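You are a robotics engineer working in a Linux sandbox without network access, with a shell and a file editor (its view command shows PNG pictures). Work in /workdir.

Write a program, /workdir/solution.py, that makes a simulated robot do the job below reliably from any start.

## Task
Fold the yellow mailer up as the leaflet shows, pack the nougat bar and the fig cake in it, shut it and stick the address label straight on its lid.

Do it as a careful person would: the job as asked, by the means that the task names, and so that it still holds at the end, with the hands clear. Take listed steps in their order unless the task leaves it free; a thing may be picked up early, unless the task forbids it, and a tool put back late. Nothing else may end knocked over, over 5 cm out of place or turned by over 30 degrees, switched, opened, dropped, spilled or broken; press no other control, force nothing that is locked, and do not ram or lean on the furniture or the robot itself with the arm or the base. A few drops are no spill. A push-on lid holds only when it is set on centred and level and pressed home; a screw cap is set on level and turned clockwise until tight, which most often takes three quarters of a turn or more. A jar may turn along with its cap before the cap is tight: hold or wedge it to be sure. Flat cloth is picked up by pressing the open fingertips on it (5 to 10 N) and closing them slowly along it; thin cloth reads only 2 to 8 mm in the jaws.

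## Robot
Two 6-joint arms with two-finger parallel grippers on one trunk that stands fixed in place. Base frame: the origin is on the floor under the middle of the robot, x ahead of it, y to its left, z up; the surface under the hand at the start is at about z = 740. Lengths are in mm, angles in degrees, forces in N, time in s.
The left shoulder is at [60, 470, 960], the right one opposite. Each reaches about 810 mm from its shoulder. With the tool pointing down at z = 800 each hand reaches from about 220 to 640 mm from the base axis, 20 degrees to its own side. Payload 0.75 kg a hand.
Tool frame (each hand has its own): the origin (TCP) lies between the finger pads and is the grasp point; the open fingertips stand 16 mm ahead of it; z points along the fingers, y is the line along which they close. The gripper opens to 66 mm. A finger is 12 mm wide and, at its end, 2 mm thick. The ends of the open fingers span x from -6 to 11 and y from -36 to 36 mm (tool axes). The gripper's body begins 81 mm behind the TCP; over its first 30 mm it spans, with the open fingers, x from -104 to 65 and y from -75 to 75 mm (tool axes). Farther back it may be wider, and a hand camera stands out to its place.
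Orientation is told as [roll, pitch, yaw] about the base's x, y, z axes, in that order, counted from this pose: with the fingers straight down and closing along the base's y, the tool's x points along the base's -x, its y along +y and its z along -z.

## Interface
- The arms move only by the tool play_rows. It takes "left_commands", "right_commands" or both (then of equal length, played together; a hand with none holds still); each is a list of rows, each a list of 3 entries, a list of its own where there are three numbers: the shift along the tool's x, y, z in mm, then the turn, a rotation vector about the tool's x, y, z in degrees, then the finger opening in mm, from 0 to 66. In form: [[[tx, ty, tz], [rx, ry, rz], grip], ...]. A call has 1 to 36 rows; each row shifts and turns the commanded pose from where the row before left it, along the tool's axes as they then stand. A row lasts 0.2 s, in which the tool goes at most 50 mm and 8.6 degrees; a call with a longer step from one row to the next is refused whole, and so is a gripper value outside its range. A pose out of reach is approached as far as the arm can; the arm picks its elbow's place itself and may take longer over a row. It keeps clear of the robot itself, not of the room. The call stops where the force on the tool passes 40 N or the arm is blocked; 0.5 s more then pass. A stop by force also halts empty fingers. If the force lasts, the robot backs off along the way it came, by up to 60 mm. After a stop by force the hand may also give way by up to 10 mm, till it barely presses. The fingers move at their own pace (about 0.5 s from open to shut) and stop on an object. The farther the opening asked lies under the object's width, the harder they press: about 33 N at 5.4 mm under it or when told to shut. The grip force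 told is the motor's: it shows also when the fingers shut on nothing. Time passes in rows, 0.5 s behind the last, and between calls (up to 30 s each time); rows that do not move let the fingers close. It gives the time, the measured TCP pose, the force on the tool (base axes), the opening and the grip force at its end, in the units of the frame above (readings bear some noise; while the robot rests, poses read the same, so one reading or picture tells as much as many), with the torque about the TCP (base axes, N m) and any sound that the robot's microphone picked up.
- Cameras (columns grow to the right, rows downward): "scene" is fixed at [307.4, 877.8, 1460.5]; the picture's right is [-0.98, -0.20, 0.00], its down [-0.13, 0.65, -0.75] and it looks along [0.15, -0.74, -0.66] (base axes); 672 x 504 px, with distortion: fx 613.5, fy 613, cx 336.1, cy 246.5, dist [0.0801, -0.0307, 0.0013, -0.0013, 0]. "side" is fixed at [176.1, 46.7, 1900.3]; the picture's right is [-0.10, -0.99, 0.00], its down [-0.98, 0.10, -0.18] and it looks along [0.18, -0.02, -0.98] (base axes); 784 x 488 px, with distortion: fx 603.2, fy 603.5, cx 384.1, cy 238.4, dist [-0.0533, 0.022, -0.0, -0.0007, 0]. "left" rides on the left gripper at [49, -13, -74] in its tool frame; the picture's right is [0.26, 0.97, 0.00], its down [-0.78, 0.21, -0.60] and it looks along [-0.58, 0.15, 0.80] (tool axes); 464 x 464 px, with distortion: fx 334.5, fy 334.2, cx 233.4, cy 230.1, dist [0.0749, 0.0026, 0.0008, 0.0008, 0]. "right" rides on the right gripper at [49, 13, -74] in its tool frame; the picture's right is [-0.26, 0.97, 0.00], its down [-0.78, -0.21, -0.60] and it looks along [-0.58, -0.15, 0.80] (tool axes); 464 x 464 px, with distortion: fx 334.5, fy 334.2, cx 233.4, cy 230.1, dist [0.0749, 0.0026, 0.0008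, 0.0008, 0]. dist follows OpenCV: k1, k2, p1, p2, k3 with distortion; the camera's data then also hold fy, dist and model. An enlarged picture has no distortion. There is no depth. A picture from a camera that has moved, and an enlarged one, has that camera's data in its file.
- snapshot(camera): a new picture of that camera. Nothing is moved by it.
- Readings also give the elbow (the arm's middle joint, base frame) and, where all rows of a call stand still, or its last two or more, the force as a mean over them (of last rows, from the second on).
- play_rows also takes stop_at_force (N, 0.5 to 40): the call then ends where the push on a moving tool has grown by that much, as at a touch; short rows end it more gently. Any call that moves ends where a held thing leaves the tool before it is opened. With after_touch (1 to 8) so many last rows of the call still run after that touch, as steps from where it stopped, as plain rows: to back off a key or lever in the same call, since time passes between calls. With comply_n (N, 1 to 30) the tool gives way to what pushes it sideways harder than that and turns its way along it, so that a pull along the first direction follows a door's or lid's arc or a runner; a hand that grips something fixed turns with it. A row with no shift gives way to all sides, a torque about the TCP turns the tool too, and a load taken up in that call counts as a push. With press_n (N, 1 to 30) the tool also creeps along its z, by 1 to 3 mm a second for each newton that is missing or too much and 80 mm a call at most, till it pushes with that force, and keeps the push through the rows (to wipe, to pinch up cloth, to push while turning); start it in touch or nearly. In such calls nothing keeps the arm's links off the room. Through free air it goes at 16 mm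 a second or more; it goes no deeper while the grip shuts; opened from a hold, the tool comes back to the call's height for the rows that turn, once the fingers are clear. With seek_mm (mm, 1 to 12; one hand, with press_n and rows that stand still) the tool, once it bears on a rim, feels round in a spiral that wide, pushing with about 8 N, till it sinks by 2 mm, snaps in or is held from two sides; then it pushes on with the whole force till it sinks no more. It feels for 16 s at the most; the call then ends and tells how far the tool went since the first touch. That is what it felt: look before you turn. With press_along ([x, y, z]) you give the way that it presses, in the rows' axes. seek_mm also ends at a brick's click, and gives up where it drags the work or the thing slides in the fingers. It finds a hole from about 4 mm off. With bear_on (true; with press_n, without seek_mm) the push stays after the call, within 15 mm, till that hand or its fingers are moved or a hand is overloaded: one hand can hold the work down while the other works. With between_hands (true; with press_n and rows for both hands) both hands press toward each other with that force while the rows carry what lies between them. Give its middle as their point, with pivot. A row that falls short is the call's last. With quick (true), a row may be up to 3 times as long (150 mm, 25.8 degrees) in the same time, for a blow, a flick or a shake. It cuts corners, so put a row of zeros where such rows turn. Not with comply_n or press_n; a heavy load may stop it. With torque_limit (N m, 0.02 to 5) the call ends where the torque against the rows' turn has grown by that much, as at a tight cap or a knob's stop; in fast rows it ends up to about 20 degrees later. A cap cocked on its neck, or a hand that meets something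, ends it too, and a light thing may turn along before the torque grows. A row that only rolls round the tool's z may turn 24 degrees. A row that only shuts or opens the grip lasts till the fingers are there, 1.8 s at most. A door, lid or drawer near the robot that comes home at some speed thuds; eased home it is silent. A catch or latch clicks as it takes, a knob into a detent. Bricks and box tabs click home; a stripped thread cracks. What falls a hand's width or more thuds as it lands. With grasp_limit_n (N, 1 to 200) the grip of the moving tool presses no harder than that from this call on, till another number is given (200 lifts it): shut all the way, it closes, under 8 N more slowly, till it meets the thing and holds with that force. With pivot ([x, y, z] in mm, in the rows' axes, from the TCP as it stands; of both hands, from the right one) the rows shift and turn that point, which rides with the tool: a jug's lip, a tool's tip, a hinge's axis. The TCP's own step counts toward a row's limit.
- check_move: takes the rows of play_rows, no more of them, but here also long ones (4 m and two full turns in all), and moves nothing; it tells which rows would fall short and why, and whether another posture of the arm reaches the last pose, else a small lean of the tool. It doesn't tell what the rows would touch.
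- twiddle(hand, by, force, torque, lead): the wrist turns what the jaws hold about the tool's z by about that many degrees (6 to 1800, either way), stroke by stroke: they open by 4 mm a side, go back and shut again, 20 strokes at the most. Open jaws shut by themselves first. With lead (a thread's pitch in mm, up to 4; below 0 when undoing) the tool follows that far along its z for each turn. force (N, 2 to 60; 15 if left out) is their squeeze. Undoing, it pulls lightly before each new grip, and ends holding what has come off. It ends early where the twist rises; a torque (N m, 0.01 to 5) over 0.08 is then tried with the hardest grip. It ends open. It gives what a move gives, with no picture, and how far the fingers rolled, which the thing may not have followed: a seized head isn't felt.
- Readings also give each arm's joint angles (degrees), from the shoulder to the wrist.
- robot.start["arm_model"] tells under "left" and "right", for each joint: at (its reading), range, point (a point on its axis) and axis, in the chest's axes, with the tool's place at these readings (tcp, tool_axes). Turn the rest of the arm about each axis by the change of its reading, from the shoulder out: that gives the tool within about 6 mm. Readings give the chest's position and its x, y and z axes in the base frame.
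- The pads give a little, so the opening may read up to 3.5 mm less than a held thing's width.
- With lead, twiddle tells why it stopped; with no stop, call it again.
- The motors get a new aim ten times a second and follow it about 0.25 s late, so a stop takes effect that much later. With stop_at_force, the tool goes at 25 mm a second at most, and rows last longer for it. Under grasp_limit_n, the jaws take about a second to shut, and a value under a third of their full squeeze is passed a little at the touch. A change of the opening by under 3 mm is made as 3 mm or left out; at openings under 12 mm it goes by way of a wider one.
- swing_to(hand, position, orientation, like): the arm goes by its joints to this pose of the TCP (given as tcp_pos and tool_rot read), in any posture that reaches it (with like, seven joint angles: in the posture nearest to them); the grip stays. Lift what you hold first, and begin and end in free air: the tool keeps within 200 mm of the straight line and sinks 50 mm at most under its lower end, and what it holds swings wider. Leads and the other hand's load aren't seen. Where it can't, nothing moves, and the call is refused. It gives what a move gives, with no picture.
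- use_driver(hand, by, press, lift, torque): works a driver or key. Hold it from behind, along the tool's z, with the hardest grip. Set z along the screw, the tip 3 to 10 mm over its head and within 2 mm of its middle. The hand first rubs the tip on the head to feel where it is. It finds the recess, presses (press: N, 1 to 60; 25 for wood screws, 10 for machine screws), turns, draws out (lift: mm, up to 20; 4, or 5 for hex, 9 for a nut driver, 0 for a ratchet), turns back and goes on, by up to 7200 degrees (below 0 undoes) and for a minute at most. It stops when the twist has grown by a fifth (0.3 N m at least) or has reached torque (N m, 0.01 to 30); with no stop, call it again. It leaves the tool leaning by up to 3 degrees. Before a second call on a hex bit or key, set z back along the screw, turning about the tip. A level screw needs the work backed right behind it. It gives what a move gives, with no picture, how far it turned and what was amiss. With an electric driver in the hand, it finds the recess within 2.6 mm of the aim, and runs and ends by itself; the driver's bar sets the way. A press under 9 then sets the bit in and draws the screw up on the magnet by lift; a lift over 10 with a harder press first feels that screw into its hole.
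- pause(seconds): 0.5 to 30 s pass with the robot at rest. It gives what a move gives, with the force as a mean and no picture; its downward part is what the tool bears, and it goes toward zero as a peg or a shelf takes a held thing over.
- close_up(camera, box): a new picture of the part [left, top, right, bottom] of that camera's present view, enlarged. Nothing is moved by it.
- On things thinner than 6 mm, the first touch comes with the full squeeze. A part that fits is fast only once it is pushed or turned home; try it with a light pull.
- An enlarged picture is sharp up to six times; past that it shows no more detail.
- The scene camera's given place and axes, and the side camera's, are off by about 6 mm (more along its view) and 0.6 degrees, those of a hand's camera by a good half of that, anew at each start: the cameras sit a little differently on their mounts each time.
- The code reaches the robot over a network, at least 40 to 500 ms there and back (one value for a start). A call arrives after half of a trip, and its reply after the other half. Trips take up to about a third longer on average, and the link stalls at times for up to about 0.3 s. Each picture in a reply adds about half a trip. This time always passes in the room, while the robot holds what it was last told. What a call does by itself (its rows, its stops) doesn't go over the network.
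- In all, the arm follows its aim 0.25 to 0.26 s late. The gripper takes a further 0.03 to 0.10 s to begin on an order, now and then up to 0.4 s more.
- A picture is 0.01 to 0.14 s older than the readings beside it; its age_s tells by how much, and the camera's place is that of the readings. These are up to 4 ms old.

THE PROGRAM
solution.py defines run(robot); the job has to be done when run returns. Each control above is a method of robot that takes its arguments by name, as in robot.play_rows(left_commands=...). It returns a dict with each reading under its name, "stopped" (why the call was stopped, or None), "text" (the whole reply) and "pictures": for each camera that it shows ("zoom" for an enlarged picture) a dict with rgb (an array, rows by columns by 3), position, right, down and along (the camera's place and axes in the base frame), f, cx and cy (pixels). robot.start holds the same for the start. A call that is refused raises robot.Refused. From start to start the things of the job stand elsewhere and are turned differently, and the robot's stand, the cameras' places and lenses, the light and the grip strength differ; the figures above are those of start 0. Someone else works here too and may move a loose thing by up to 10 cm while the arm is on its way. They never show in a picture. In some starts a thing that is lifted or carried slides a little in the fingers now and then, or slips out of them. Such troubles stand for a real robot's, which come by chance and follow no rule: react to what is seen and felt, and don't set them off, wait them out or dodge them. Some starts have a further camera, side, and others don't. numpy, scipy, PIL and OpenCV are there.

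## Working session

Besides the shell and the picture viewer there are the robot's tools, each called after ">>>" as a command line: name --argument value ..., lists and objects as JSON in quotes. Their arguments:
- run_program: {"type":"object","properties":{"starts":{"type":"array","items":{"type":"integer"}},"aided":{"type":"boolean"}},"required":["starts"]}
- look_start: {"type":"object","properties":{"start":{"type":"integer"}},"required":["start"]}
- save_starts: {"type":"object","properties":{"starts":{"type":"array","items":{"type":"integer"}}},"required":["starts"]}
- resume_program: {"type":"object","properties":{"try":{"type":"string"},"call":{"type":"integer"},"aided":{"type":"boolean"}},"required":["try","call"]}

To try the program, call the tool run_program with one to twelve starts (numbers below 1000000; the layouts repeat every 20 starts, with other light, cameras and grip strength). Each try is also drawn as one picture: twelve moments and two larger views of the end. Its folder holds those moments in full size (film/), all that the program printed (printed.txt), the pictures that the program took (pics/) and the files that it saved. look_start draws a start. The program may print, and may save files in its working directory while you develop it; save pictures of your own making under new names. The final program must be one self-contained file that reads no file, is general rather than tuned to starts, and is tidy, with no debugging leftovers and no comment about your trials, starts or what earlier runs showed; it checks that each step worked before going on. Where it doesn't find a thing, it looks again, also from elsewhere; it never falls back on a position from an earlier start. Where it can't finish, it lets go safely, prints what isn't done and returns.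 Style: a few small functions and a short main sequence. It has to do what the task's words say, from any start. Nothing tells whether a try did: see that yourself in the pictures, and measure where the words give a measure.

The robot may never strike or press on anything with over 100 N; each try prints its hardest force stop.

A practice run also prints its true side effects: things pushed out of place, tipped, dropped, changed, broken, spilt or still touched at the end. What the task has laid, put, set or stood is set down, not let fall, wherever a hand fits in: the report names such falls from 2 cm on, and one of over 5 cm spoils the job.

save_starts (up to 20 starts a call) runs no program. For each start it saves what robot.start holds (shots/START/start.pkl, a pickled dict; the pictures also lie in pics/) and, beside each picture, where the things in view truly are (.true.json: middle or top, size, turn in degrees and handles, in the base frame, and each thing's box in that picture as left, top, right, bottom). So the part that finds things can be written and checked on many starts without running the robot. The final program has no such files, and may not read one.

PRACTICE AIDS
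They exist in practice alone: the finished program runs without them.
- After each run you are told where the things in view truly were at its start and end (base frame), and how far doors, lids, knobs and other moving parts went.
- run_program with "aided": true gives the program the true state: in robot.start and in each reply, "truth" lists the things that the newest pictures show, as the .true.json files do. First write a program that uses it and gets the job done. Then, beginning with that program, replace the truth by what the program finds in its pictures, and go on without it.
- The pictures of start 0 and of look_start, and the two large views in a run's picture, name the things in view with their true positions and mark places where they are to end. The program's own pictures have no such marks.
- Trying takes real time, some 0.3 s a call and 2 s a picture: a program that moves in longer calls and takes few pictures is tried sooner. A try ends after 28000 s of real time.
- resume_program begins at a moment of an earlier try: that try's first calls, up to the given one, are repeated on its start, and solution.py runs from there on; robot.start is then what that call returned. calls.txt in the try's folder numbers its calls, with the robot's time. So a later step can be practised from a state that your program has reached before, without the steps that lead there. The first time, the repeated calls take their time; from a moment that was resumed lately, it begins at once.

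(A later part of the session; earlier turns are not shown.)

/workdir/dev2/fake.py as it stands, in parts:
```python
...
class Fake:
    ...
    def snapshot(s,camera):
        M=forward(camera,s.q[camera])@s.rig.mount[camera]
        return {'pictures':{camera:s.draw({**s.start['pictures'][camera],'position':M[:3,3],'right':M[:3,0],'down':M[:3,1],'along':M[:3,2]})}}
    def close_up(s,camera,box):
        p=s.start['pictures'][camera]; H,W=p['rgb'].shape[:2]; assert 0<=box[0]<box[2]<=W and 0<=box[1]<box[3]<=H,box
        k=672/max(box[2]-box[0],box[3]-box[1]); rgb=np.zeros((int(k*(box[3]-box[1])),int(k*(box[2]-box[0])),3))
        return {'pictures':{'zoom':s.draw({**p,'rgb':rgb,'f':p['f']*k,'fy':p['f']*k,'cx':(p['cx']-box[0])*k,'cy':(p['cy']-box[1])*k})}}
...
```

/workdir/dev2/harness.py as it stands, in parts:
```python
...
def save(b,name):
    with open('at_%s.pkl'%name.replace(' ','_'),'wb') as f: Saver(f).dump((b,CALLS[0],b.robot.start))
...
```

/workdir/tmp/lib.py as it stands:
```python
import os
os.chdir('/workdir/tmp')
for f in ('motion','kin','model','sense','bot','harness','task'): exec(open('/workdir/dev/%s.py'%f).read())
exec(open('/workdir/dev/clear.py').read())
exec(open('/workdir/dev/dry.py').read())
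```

```bash
cd /workdir && cat dev2/lk.py | cut -c1-220; d=runs/089_start249; cat $d/pics/438_left.json | head -c 600; echo; ls -la --time-style=full-iso $d/pics/*.png | awk '{print $NF}' | sed 's/.*\///' | tail -75 | tr '\n' ' '; grep -v play_rows $d/calls.txt | tail -70 | cut -d' ' -f1,4 | tr '\n' ' '
```

```text
"""lk.py RUN calls(comma) [size cols cams nodots]"""
exec(open('/workdir/dev2/lib.py').read())
A=sys.argv+['']*5; L={l['call']:l for l in looks(A[1])}; ims=[]
for n in A[2].split(','):
    l=L[int(n)]
    for d in l['cams']:
        if A[5] and d['name'][:2] not in A[5]: continue
        im=block_overlay(cam_of(d),l['block'],int(A[3] or 330)) if 'block' in l else overlay(cam_of(d),Mailer(*l['seen']),int(A[3] or 330),dots=not A[6]); cv2.putText(im,n+' '+l['tag']+' '+d['name'],(3,12),0,.4,(255,255,
sheet(ims,int(A[4] or 4))
{"position": [415.2, 327.7, 843.2], "right": [0.9744, 0.0149, -0.224], "down": [0.217, 0.1923, 0.9571], "along": [0.0573, -0.9812, 0.1842], "f": 334.5, "cx": 233.4, "cy": 230.1, "fy": 334.2, "dist": [0.0749, 0.0026, 0.0008, 0.0008, 0], "model": "radial", "age_s": 0.029}
372_right.png 393_zoom.png 394_zoom.png 395_right.png 408_zoom.png 409_zoom.png 410_left.png 413_zoom.png 415_zoom.png 416_left.png 436_zoom.png 437_zoom.png 438_left.png 445_zoom.png 446_zoom.png 448_left.png 452_left.png 465_zoom.png 466_zoom.png 467_left.png 468_right.png 478_zoom.png 479_zoom.png 480_left.png 481_right.png 482_zoom.png 483_zoom.png 485_left.png 490_left.png 505_zoom.png 506_zoom.png 507_right.png 525_zoom.png 526_zoom.png 527_left.png 528_right.png 529_zoom.png 530_zoom.png 531_left.png 532_right.png 534_zoom.png 535_zoom.png 536_left.png 537_right.png 551_zoom.png 552_zoom.png 553_left.png 554_right.png 581_zoom.png 582_zoom.png 583_left.png 584_right.png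 588_zoom.png 589_zoom.png 590_left.png 591_right.png 592_zoom.png 593_zoom.png 595_right.png 607_zoom.png 608_zoom.png 609_left.png 610_right.png 611_zoom.png 612_zoom.png 613_left.png 614_right.png 649_zoom.png 650_zoom.png 651_left.png 652_right.png 653_zoom.png 654_zoom.png 655_left.png 656_right.png 369 close_up 370 close_up 371 snapshot 391 close_up 392 close_up 393 snapshot 399 close_up 400 close_up 402 snapshot 406 snapshot 418 close_up 419 close_up 420 snapshot 421 snapshot 431 close_up 432 close_up 433 snapshot 434 snapshot 435 close_up 436 close_up 438 snapshot 442 snapshot 457 close_up 458 close_up 459 snapshot 467 swing_to 468 swing_to 476 close_up 477 close_up 478 snapshot 479 snapshot 480 close_up 481 close_up 482 snapshot 483 snapshot 485 close_up 486 close_up 487 snapshot 488 snapshot 501 close_up 502 close_up 503 snapshot 504 snapshot 530 close_up 531 close_up 532 snapshot 533 snapshot 537 close_up 538 close_up 539 snapshot 540 snapshot 541 close_up 542 close_up 544 snapshot 555 close_up 556 close_up 557 snapshot 558 snapshot 559 close_up 560 close_up 561 snapshot 562 snapshot 596 close_up 597 close_up 598 snapshot 599 snapshot 600 close_up 601 close_up 602 snapshot 603 snapshot 
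```

View /workdir/runs/089_start249/film/09_920s.png

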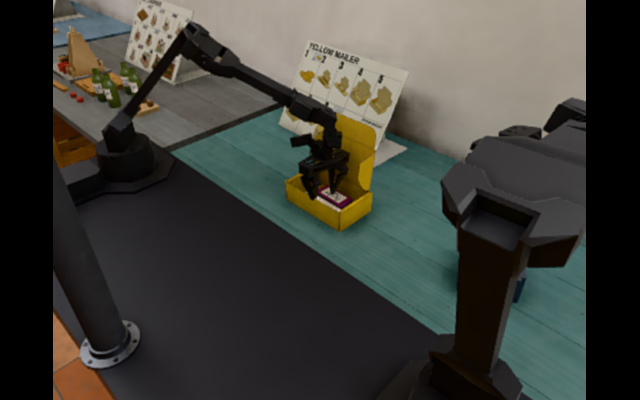

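```bash
cd /workdir && python3 - <<'E'
from PIL import Image,ImageDraw
d='/workdir/runs/089_start249/pics/'
fs=['479_zoom','480_left','506_zoom','507_right','530_zoom','531_left','535_zoom','536_left']
W=Image.new('RGB',(4*400,2*400))
for i,f in enumerate(fs):
    im=Image.open(d+f+'.png').convert('RGB'); im.thumbnail((400,400)); ImageDraw.Draw(im).text((4,4),f,fill='white'); W.paste(im,(i%4*400,i//4*400))
W.save('/workdir/tmp/a.png')
E
```

```text
(no output)
```

View /workdir/tmp/a.png

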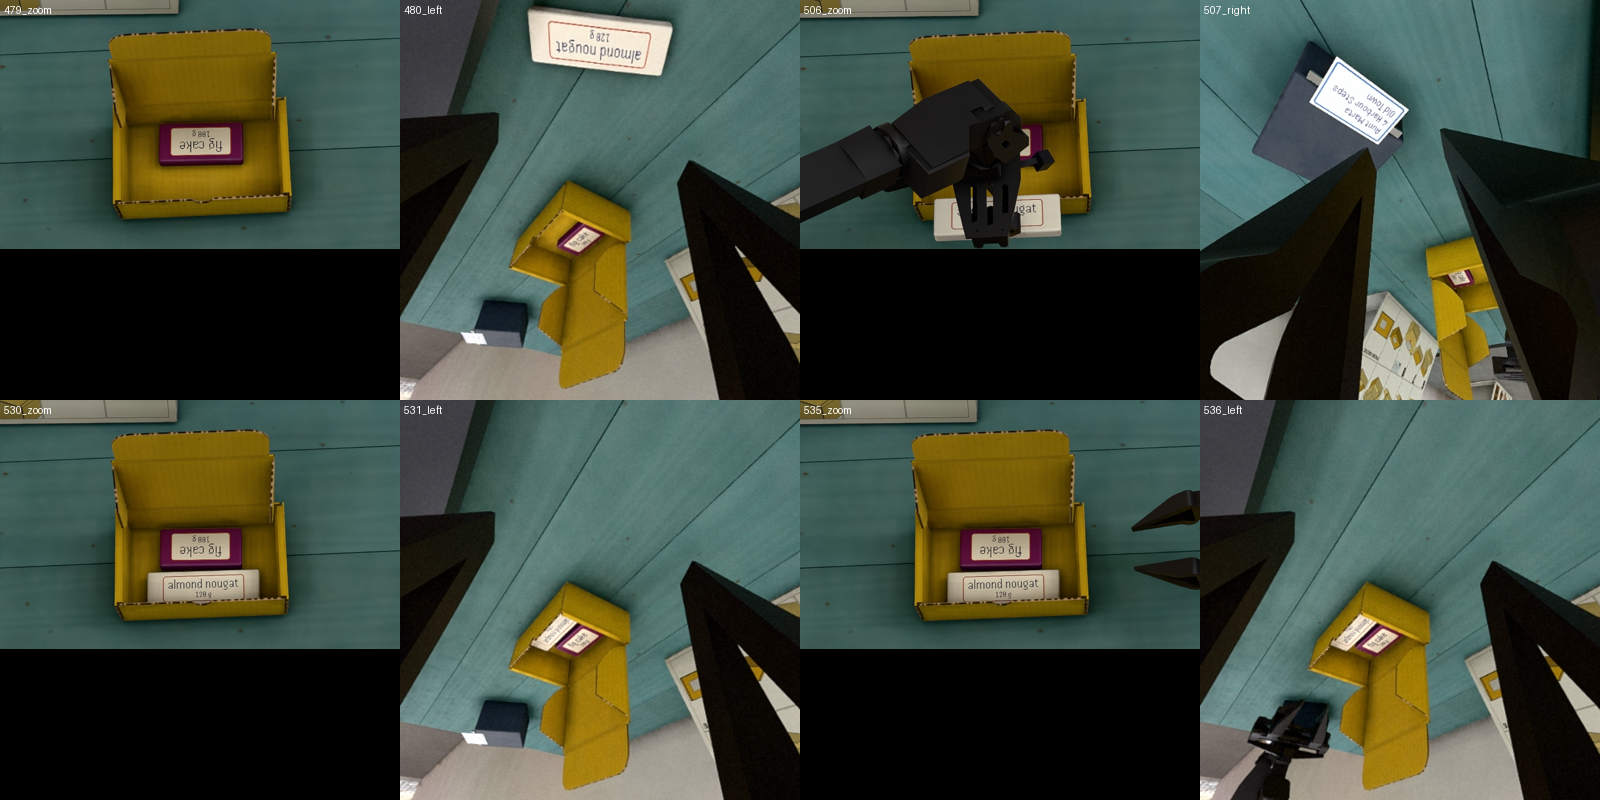

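```bash
cd /workdir; cmp solution.py tmp/final_089.py && cat > solution.py <<'E'
import numpy as np
def show(tag,r):
    print(tag,{k:v for k,v in r.items() if k.startswith('left_') and 'joint' not in k and 'elbow' not in k},r.get('stopped'))
    for t in r.get('truth') or []:
        if t['name'] in ('yellow mailer','fig cake','nougat bar'): print('  ',{k:v for k,v in t.items() if k in ('name','centre','yaw','size')})
def run(robot):
    show('start',robot.start)
    show('pause',robot.pause(seconds=.5))
    for cam in ('left','right','scene','side'):
        r=robot.snapshot(camera=cam)
        if cam in ('scene','side'):
            p=r['pictures'][cam]; v=np.array([395,95,765])-p['position']; z=v@np.array(p['along'])
            u=p['cx']+p['f']*(v@np.array(p['right']))/z; w=p['cy']+p['f']*(v@np.array(p['down']))/z
            r=robot.close_up(camera=cam,box=[int(u-60),int(w-50),int(u+60),int(w+40)])
    show('seen',r)
E
```

```text
(no output)
```

>>> resume_program --try "089_start249" --call 465 --aided true

```text
start 249: the program ran to its end; ended at 917 s after 7 calls; force stops 1, the hardest at 44 N; side effects: sweets box front is still touched; picture: runs/090_start249/film.png
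truly, at the start (base frame, mm): yellow mailer middle [331.0, -2.0, 741.0], turned 172.0 degrees; nougat bar middle [267.0, 380.0, 748.0], turned -151.0 degrees; yellow mailer inside top [331.0, -6.0, 743.0], turned 172.0 degrees; fig cake middle [432.0, 287.0, 749.0], turned 11.0 degrees; address label middle [391.0, -366.0, 816.0], turned -63.0 degrees; yellow mailer back wall middle [319.0, -90.0, 741.0], turned to -0.0 degrees (shut 90.0, open 0.0); yellow mailer lid middle [307.0, -176.0, 741.0], turned to -0.0 degrees (shut 90.0, open 0.0); yellow mailer left back ear middle [439.0, -105.0, 741.0], turned to 0.0 degrees (shut 90.0, open 0.0); yellow mailer left lid wing middle [414.0, -192.0, 741.0], turned to 0.0 degrees (shut 90.0, open 0.0); yellow mailer left outer wall middle [458.0, -20.0, 741.0], turned to -0.0 degrees (shut 90.0, open 0.0); yellow mailer right back ear middle [199.0, -71.0, 741.0], turned to 0.0 degrees (shut 90.0, open 0.0); yellow mailer right lid wing middle [199.0, -162.0, 741.0], turned to 0.0 degrees (shut 90.0, open 0.0); yellow mailer front wall middle [344.0, 85.0, 741.0], turned to 0.0 degrees (shut 90.0, open 0.0); yellow mailer tuck flap middle [295.0, -258.0, 741.0], turned to -0.0 degrees (shut 90.0, open 0.0); yellow mailer left wall top middle [491.0, -25.0, 741.0], turned to 0.0 degrees (shut 90.0, open 0.0); yellow mailer right outer wall middle [205.0, 16.0, 741.0], turned to -0.0 degrees (shut 90.0, open 0.0)
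truly, at the end (base frame, mm): yellow mailer middle [401.0, 90.0, 741.0], turned -90.0 degrees; nougat bar middle [373.0, 89.0, 751.0], turned -90.0 degrees; yellow mailer inside top [405.0, 90.0, 743.0], turned -90.0 degrees; fig cake middle [426.0, 92.0, 752.0], turned 89.0 degrees; address label middle [391.0, -366.0, 816.0], turned -63.0 degrees; yellow mailer front wall middle [342.0, 89.0, 771.0], turned to 91.3 degrees (shut 90.0, open 0.0); yellow mailer back wall middle [460.0, 90.0, 771.0], turned to 89.1 degrees (shut 90.0, open 0.0); yellow mailer left inner wall middle [400.0, 181.0, 771.0], turned to 86.6 degrees (shut 90.0, open 0.0); yellow mailer left front ear middle [368.0, 184.0, 769.0], turned to 89.5 degrees (shut 90.0, open 0.0); yellow mailer left wall top middle [400.0, 185.0, 800.0], turned to 92.7 degrees (shut 90.0, open 0.0); yellow mailer right inner wall middle [401.0, -2.0, 771.0], turned to 86.6 degrees (shut 90.0, open 0.0); yellow mailer right front ear middle [369.0, -6.0, 769.0], turned to 89.5 degrees (shut 90.0, open 0.0); yellow mailer right wall top middle [401.0, -6.0, 800.0], turned to 92.7 degrees (shut 90.0, open 0.0); yellow mailer left outer wall middle [400.0, 188.0, 771.0], turned to 89.5 degrees (shut 90.0, open 0.0); yellow mailer right outer wall middle [401.0, -9.0, 771.0], turned to 89.5 degrees (shut 90.0, open 0.0); yellow mailer lid middle [463.0, 90.0, 858.0], turned to -1.6 degrees (shut 90.0, open 0.0)
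truly, parts that move: yellow mailer back wall turns from 90 (shut) to 0 (open) degrees: -0 at the start, -0 to 106.7 on the way, 89.1 at the end; yellow mailer lid turns from 90 (shut) to 0 (open) degrees: -0 at the start, -3.5 to 4.3 on the way, -1.6 at the end; yellow mailer left back ear turns from 90 (shut) to 0 (open) degrees: 0 at the start, 0 to 137.9 on the way, 89.5 at the end; yellow mailer left lid wing turns from 90 (shut) to 0 (open) degrees: 0 at the start, 0 to 172 on the way, 94.3 at the end; yellow mailer left outer wall turns from 90 (shut) to 0 (open) degrees: -0 at the start, -0.3 to 90.5 on the way, 89.5 at the end; yellow mailer right back ear turns from 90 (shut) to 0 (open) degrees: 0 at the start, 0 to 158.1 on the way, 89.5 at the end; yellow mailer right lid wing turns from 90 (shut) to 0 (open) degrees: 0 at the start, 0 to 172 on the way, 95.3 at the end; yellow mailer front wall turns from 90 (shut) to 0 (open) degrees: 0 at the start, 0 to 141.5 on the way, 91.3 at the end
start {'left_tcp_pos': [378.0, 93.9, 786.5], 'left_tool_rot': [5.4, -2.9, 85.1], 'left_force': [-6.5, 2.8, 37.8], 'left_moment': [0.4, 1.45, -0.23], 'left_width': 45.3, 'left_gripper_force': 6.9} None
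   {'name': 'yellow mailer', 'centre': [399.0, 90.0, 741.0], 'size': [196.0, 118.0, 3.0], 'yaw': -90.0}
   {'name': 'nougat bar', 'centre': [372.0, 90.0, 751.0], 'size': [135.0, 45.0, 17.0], 'yaw': -90.0}
   {'name': 'fig cake', 'centre': [424.0, 92.0, 752.0], 'size': [100.0, 50.0, 18.0], 'yaw': 89.0}
pause {'left_tcp_pos': [378.3, 93.5, 786.0], 'left_tool_rot': [5.2, -2.7, 85.1], 'left_force': [0.8, -1.2, 2.9], 'left_mean force': [-4.46, 0.77, 38.87], 'left_moment': [-0.21, -0.1, 0.04], 'left_width': 45.6, 'left_gripper_force': 1.9} stopped (left hand): the force on the tool passed its limit at 44 N (the readings are from after the stop); the commanded pose is now the measured one
   {'name': 'yellow mailer', 'centre': [400.0, 90.0, 741.0], 'size': [196.0, 118.0, 3.0], 'yaw': -90.0}
   {'name': 'nougat bar', 'centre': [372.0, 89.0, 751.0], 'size': [135.0, 45.0, 17.0], 'yaw': -90.0}
   {'name': 'fig cake', 'centre': [425.0, 92.0, 752.0], 'size': [100.0, 50.0, 18.0], 'yaw': 89.0}
seen {} None
   {'name': 'yellow mailer', 'centre': [401.0, 90.0, 741.0], 'size': [196.0, 118.0, 3.0], 'yaw': -90.0}
   {'name': 'nougat bar', 'centre': [373.0, 89.0, 751.0], 'size': [135.0, 45.0, 17.0], 'yaw': -90.0}
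   {'name': 'fig cake', 'centre': [426.0, 92.0, 752.0], 'size': [100.0, 50.0, 18.0], 'yaw': 89.0}
```

```bash
cd /workdir && cp solution.py tmp/probe_249.py && cp tmp/final_089.py solution.py && md5sum solution.py && ls runs | tail -2 && ls runs/090*/pics | tail -20
```

```text
c54d41a41d46fe8a0b827a2b421a1926  solution.py
089_start258
090_start249
516_left.json
516_left.png
517_right.json
517_right.png
518_scene.json
518_scene.png
519_zoom.json
519_zoom.png
520_side.json
520_side.png
521_zoom.json
521_zoom.png
```

```bash
cd /workdir && md5sum solution.py && python3 - <<'E'
from PIL import Image,ImageDraw
d='/workdir/runs/090_start249/pics/'
fs=['516_left','519_zoom','521_zoom']
W=Image.new('RGB',(3*500,500))
for i,f in enumerate(fs):
    im=Image.open(d+f+'.png').convert('RGB'); im.thumbnail((500,500)); ImageDraw.Draw(im).text((4,4),f,fill='white'); W.paste(im,(i*500,0))
W.save('/workdir/tmp/a.png')
E
for r in runs/087* runs/088*; do grep -h "^ \. \(above\|low\|let go\) #" $r/notes.txt | grep -o "\(above\|low\|let go\) #\|L e\[[^]]*\] w[0-9.]*" | tr '\n' ' ' | sed 's/  */ /g; s/#//g' | cut -c1-230; echo; done
```

```text
c54d41a41d46fe8a0b827a2b421a1926  solution.py
above  L e[1 0 0] w49.2 low  L e[ 0 0 -1] w49.3 let go  L e[ 0 -1 -1] w63.1 above  L e[ 0 1 -2] w44.2 low  L e[ 0 0 -1] w44.2 let go  L e[ 0 0 -1] w50.2 low  L e[ 0 1 -5] w29.8 

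above  L e[ 1 1 -1] w49.0 low  L e[ 0 0 -1] w49.0 let go  L e[ 0 0 -1] w63.0 above  L e[ 0 -1 0] w44.2 low  L e[0 0 1] w44.2 let go  L e[-1 -1 1] w50.2 low  L e[-2 0 -2] w30.0 

above  L e[ 0 -1 1] w49.4 low  L e[ 0 -1 1] w49.4 let go  L e[0 0 1] w63.2 above  L e[-1 0 0] w44.5 low  L e[0 0 1] w44.5 let go  L e[-1 0 1] w50.4 low  L e[ 0 2 -2] w29.6 

above  L e[ 1 1 -1] w49.2 low  L e[-1 0 0] w49.2 let go  L e[-1 0 0] w63.2 above  L e[ 1 1 -1] w44.3 low  L e[ 0 -1 0] w44.3 let go  L e[ 0 -1 0] w50.2 low  L e[-3 1 -2] w29.9 

above  L e[ 1 -1 0] w49.3 low  L e[0 0 0] w49.3 let go  L e[0 0 0] w63.2 above  L e[ 3 -2 0] w44.7 low  L e[ 0 -1 0] w44.7 let go  L e[ 0 -1 0] w49.6 low  L e[ 0 0 -2] w29.9 

above  L e[1 0 0] w49.0 low  L e[ 0 0 -1] w49.0 let go  L e[ 1 -1 1] w63.0 above  L e[-1 1 -3] w44.5 low  L e[ 0 0 -2] w44.5 let go  L e[ 0 0 -1] w50.6 low  L e[ 1 3 -4] w30.1 

above  L e[ 1 0 -2] w49.0 low  L e[ 0 -1 -1] w49.0 let go  L e[-1 1 -1] w62.8 above  L e[ 1 1 -2] w44.4 low  L e[ 1 -1 1] w44.4 let go  L e[3 0 1] w50.4 low  L e[ 1 -1 -3] w29.9 


above  L e[ 0 -1 -1] w49.3 low  L e[ 0 0 -2] w49.3 let go  L e[0 0 0] w63.2 above  L e[ 1 -1 -1] w44.5 low  L e[1 0 0] w44.5 let go  L e[1 0 0] w50.3 low  L e[ 0 0 -1] w29.9 

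above  L e[1 0 0] w48.8 low  L e[1 1 0] w48.8 let go  L e[2 0 0] w62.8 above  L e[0 1 0] w44.6 low  L e[1 0 0] w44.6 let go  L e[ 1 -1 0] w49.6 low  L e[-1 0 -1] w29.6 

above  L e[ 1 0 -1] w49.4 low  L e[ 0 0 -1] w49.4 let go  L e[-2 -1 0] w63.5 above  L e[ 0 2 -1] w44.3 low  L e[ 1 0 -1] w44.3 let go  L e[0 0 0] w50.5 low  L e[ 2 0 -3] w30.0 

above  L e[ 1 1 -1] w49.0 low  L e[ 1 0 -1] w49.0 let go  L e[ 1 -1 0] w62.9 above  L e[ 2 -1 0] w44.1 low  L e[ 1 0 -1] w44.1 let go  L e[ 0 1 -1] w49.9 low  L e[ 1 2 -1] w30.0 

above  L e[ 0 0 -1] w49.4 low  L e[2 1 0] w50.0 let go  L e[3 1 0] w62.9 above  L e[ 1 -1 0] w44.6 low  L e[ 1 0 -1] w44.6 let go  L e[ 1 0 -1] w49.6 low  L e[-1 1 -2] w29.8 

above  L e[1 0 0] w49.1 low  L e[-1 0 0] w49.1 let go  L e[0 0 0] w63.1 above  L e[ 0 1 -1] w44.3 low  L e[1 0 1] w44.3 let go  L e[0 0 1] w50.3 low  L e[ 1 2 -2] w30.0 

above  L e[ 0 0 -1] w49.2 low  L e[ 1 1 -2] w49.2 let go  L e[1 1 0] w63.3 above  L e[ 0 1 -1] w44.4 low  L e[ 0 0 -1] w44.4 let go  L e[ 1 0 -1] w50.4 low  L e[-1 2 -4] w29.7 

above  L e[ 0 0 -2] w49.5 low  L e[ 1 1 -1] w49.5 let go  L e[1 1 0] w63.4 above  L e[ 1 0 -2] w44.2 low  L e[ 1 -1 0] w44.2 let go  L e[ 0 -1 0] w50.2 low  L e[-1 0 -4] w30.4 

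above  L e[ 1 0 -2] w49.1 low  L e[ 1 1 -1] w49.1 let go  L e[ 1 -1 2] w62.9 above  L e[ 1 1 -2] w44.6 low  L e[ 0 0 -1] w44.6 let go  L e[0 0 0] w50.5 low  L e[-1 3 -5] w30.0 

above  L e[ 0 1 -3] w48.9 low  L e[ 0 1 -3] w48.9 let go  L e[ 0 3 -1] w63.0 above  L e[ 1 0 -2] w44.5 low  L e[ 0 1 -2] w44.5 let go  L e[ 0 2 -2] w50.4 low  L e[ 0 1 -4] w30.0 

above  L e[ 0 1 -2] w49.2 low  L e[2 1 0] w49.6 let go  L e[ 1 2 -2] w63.6 above  L e[0 0 0] w44.4 low  L e[ 0 1 -1] w44.4 let go  L e[0 0 0] w50.3 low  L e[ 0 3 -4] w30.0 

above  L e[ 0 2 -2] w49.2 low  L e[ 0 0 -1] w49.2 let go  L e[ 0 1 -1] w63.1 above  L e[ 0 0 -2] w43.9 low  L e[ 0 0 -1] w43.9 let go  L e[ 0 -1 -1] w49.9 low  L e[ 0 1 -1] w30.0 

above  L e[-1 -1 -1] w49.2 low  L e[ 0 0 -1] w49.2 let go  L e[ 1 0 -1] w63.4 above  L e[ 1 -1 0] w44.4 low  L e[0 1 0] w44.4 let go  L e[ 0 0 -1] w50.4 low  L e[-1 0 -2] w30.0 

above  L e[-1 1 -3] w49.0 low  L e[-1 4 -2] w49.0 let go  L e[-1 4 0] w63.0 above  L e[ 1 0 -2] w44.2 low  L e[ 0 1 -3] w44.0 let go  L e[ 0 2 -2] w50.0 low  L e[-2 -2 -1] w29.8 

above  L e[ 0 0 -3] w49.5 low  L e[-1 0 -3] w49.5 let go  L e[-2 1 -2] w63.6 above  L e[ 1 -1 -2] w44.1 low  L e[ 1 0 -2] w44.1 let go  L e[ 0 0 -1] w50.3 low  L e[ 0 -1 -2] w30.0 

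above  L e[0 0 0] w49.2 low  L e[0 0 1] w49.2 let go  L e[ 1 -1 1] w63.2 above  L e[ 0 0 -1] w44.0 low  L e[0 0 1] w44.0 let go  L e[1 0 0] w50.4 low  L e[ 0 2 -2] w30.0 
```

View /workdir/tmp/a.png

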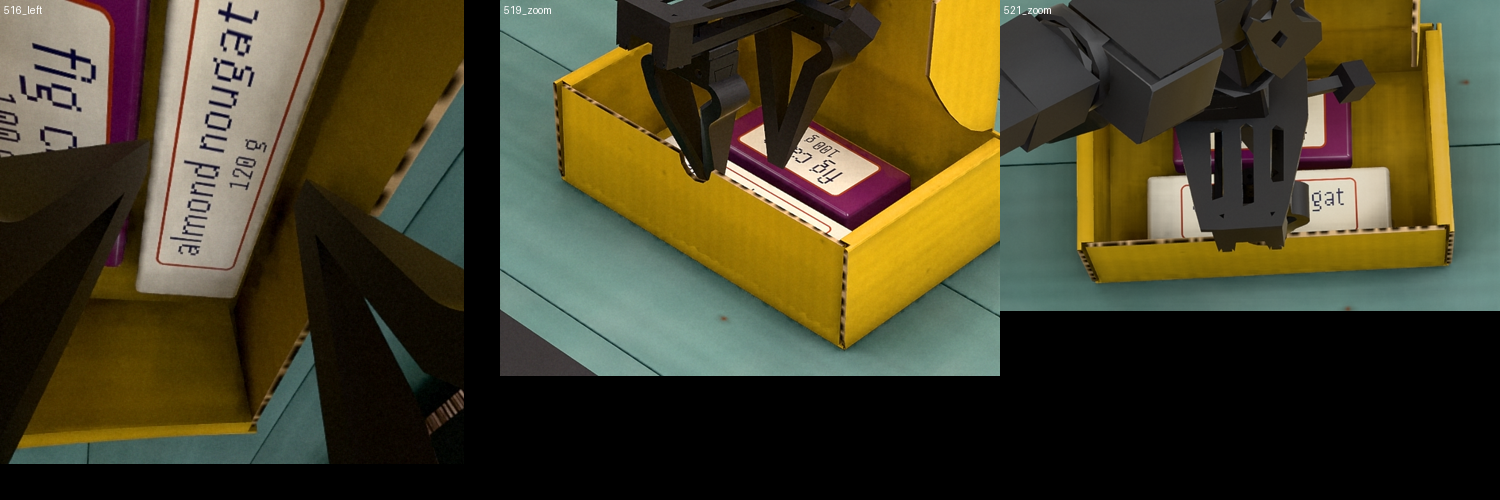

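```bash
cd /workdir && cmp solution.py runs/089_start258/solution.py && echo "identical to the tested file" && python3 -m py_compile solution.py && grep -c "open(\|truth\|TRUTH" solution.py; grep -n "^import\|^from" solution.py
```

```text
identical to the tested file
0
7:from contextlib import suppress
8:from functools import partial
9:from typing import NamedTuple
11:import cv2
12:import numpy as np
13:from scipy import ndimage
14:from scipy.spatial.transform import Rotation
```

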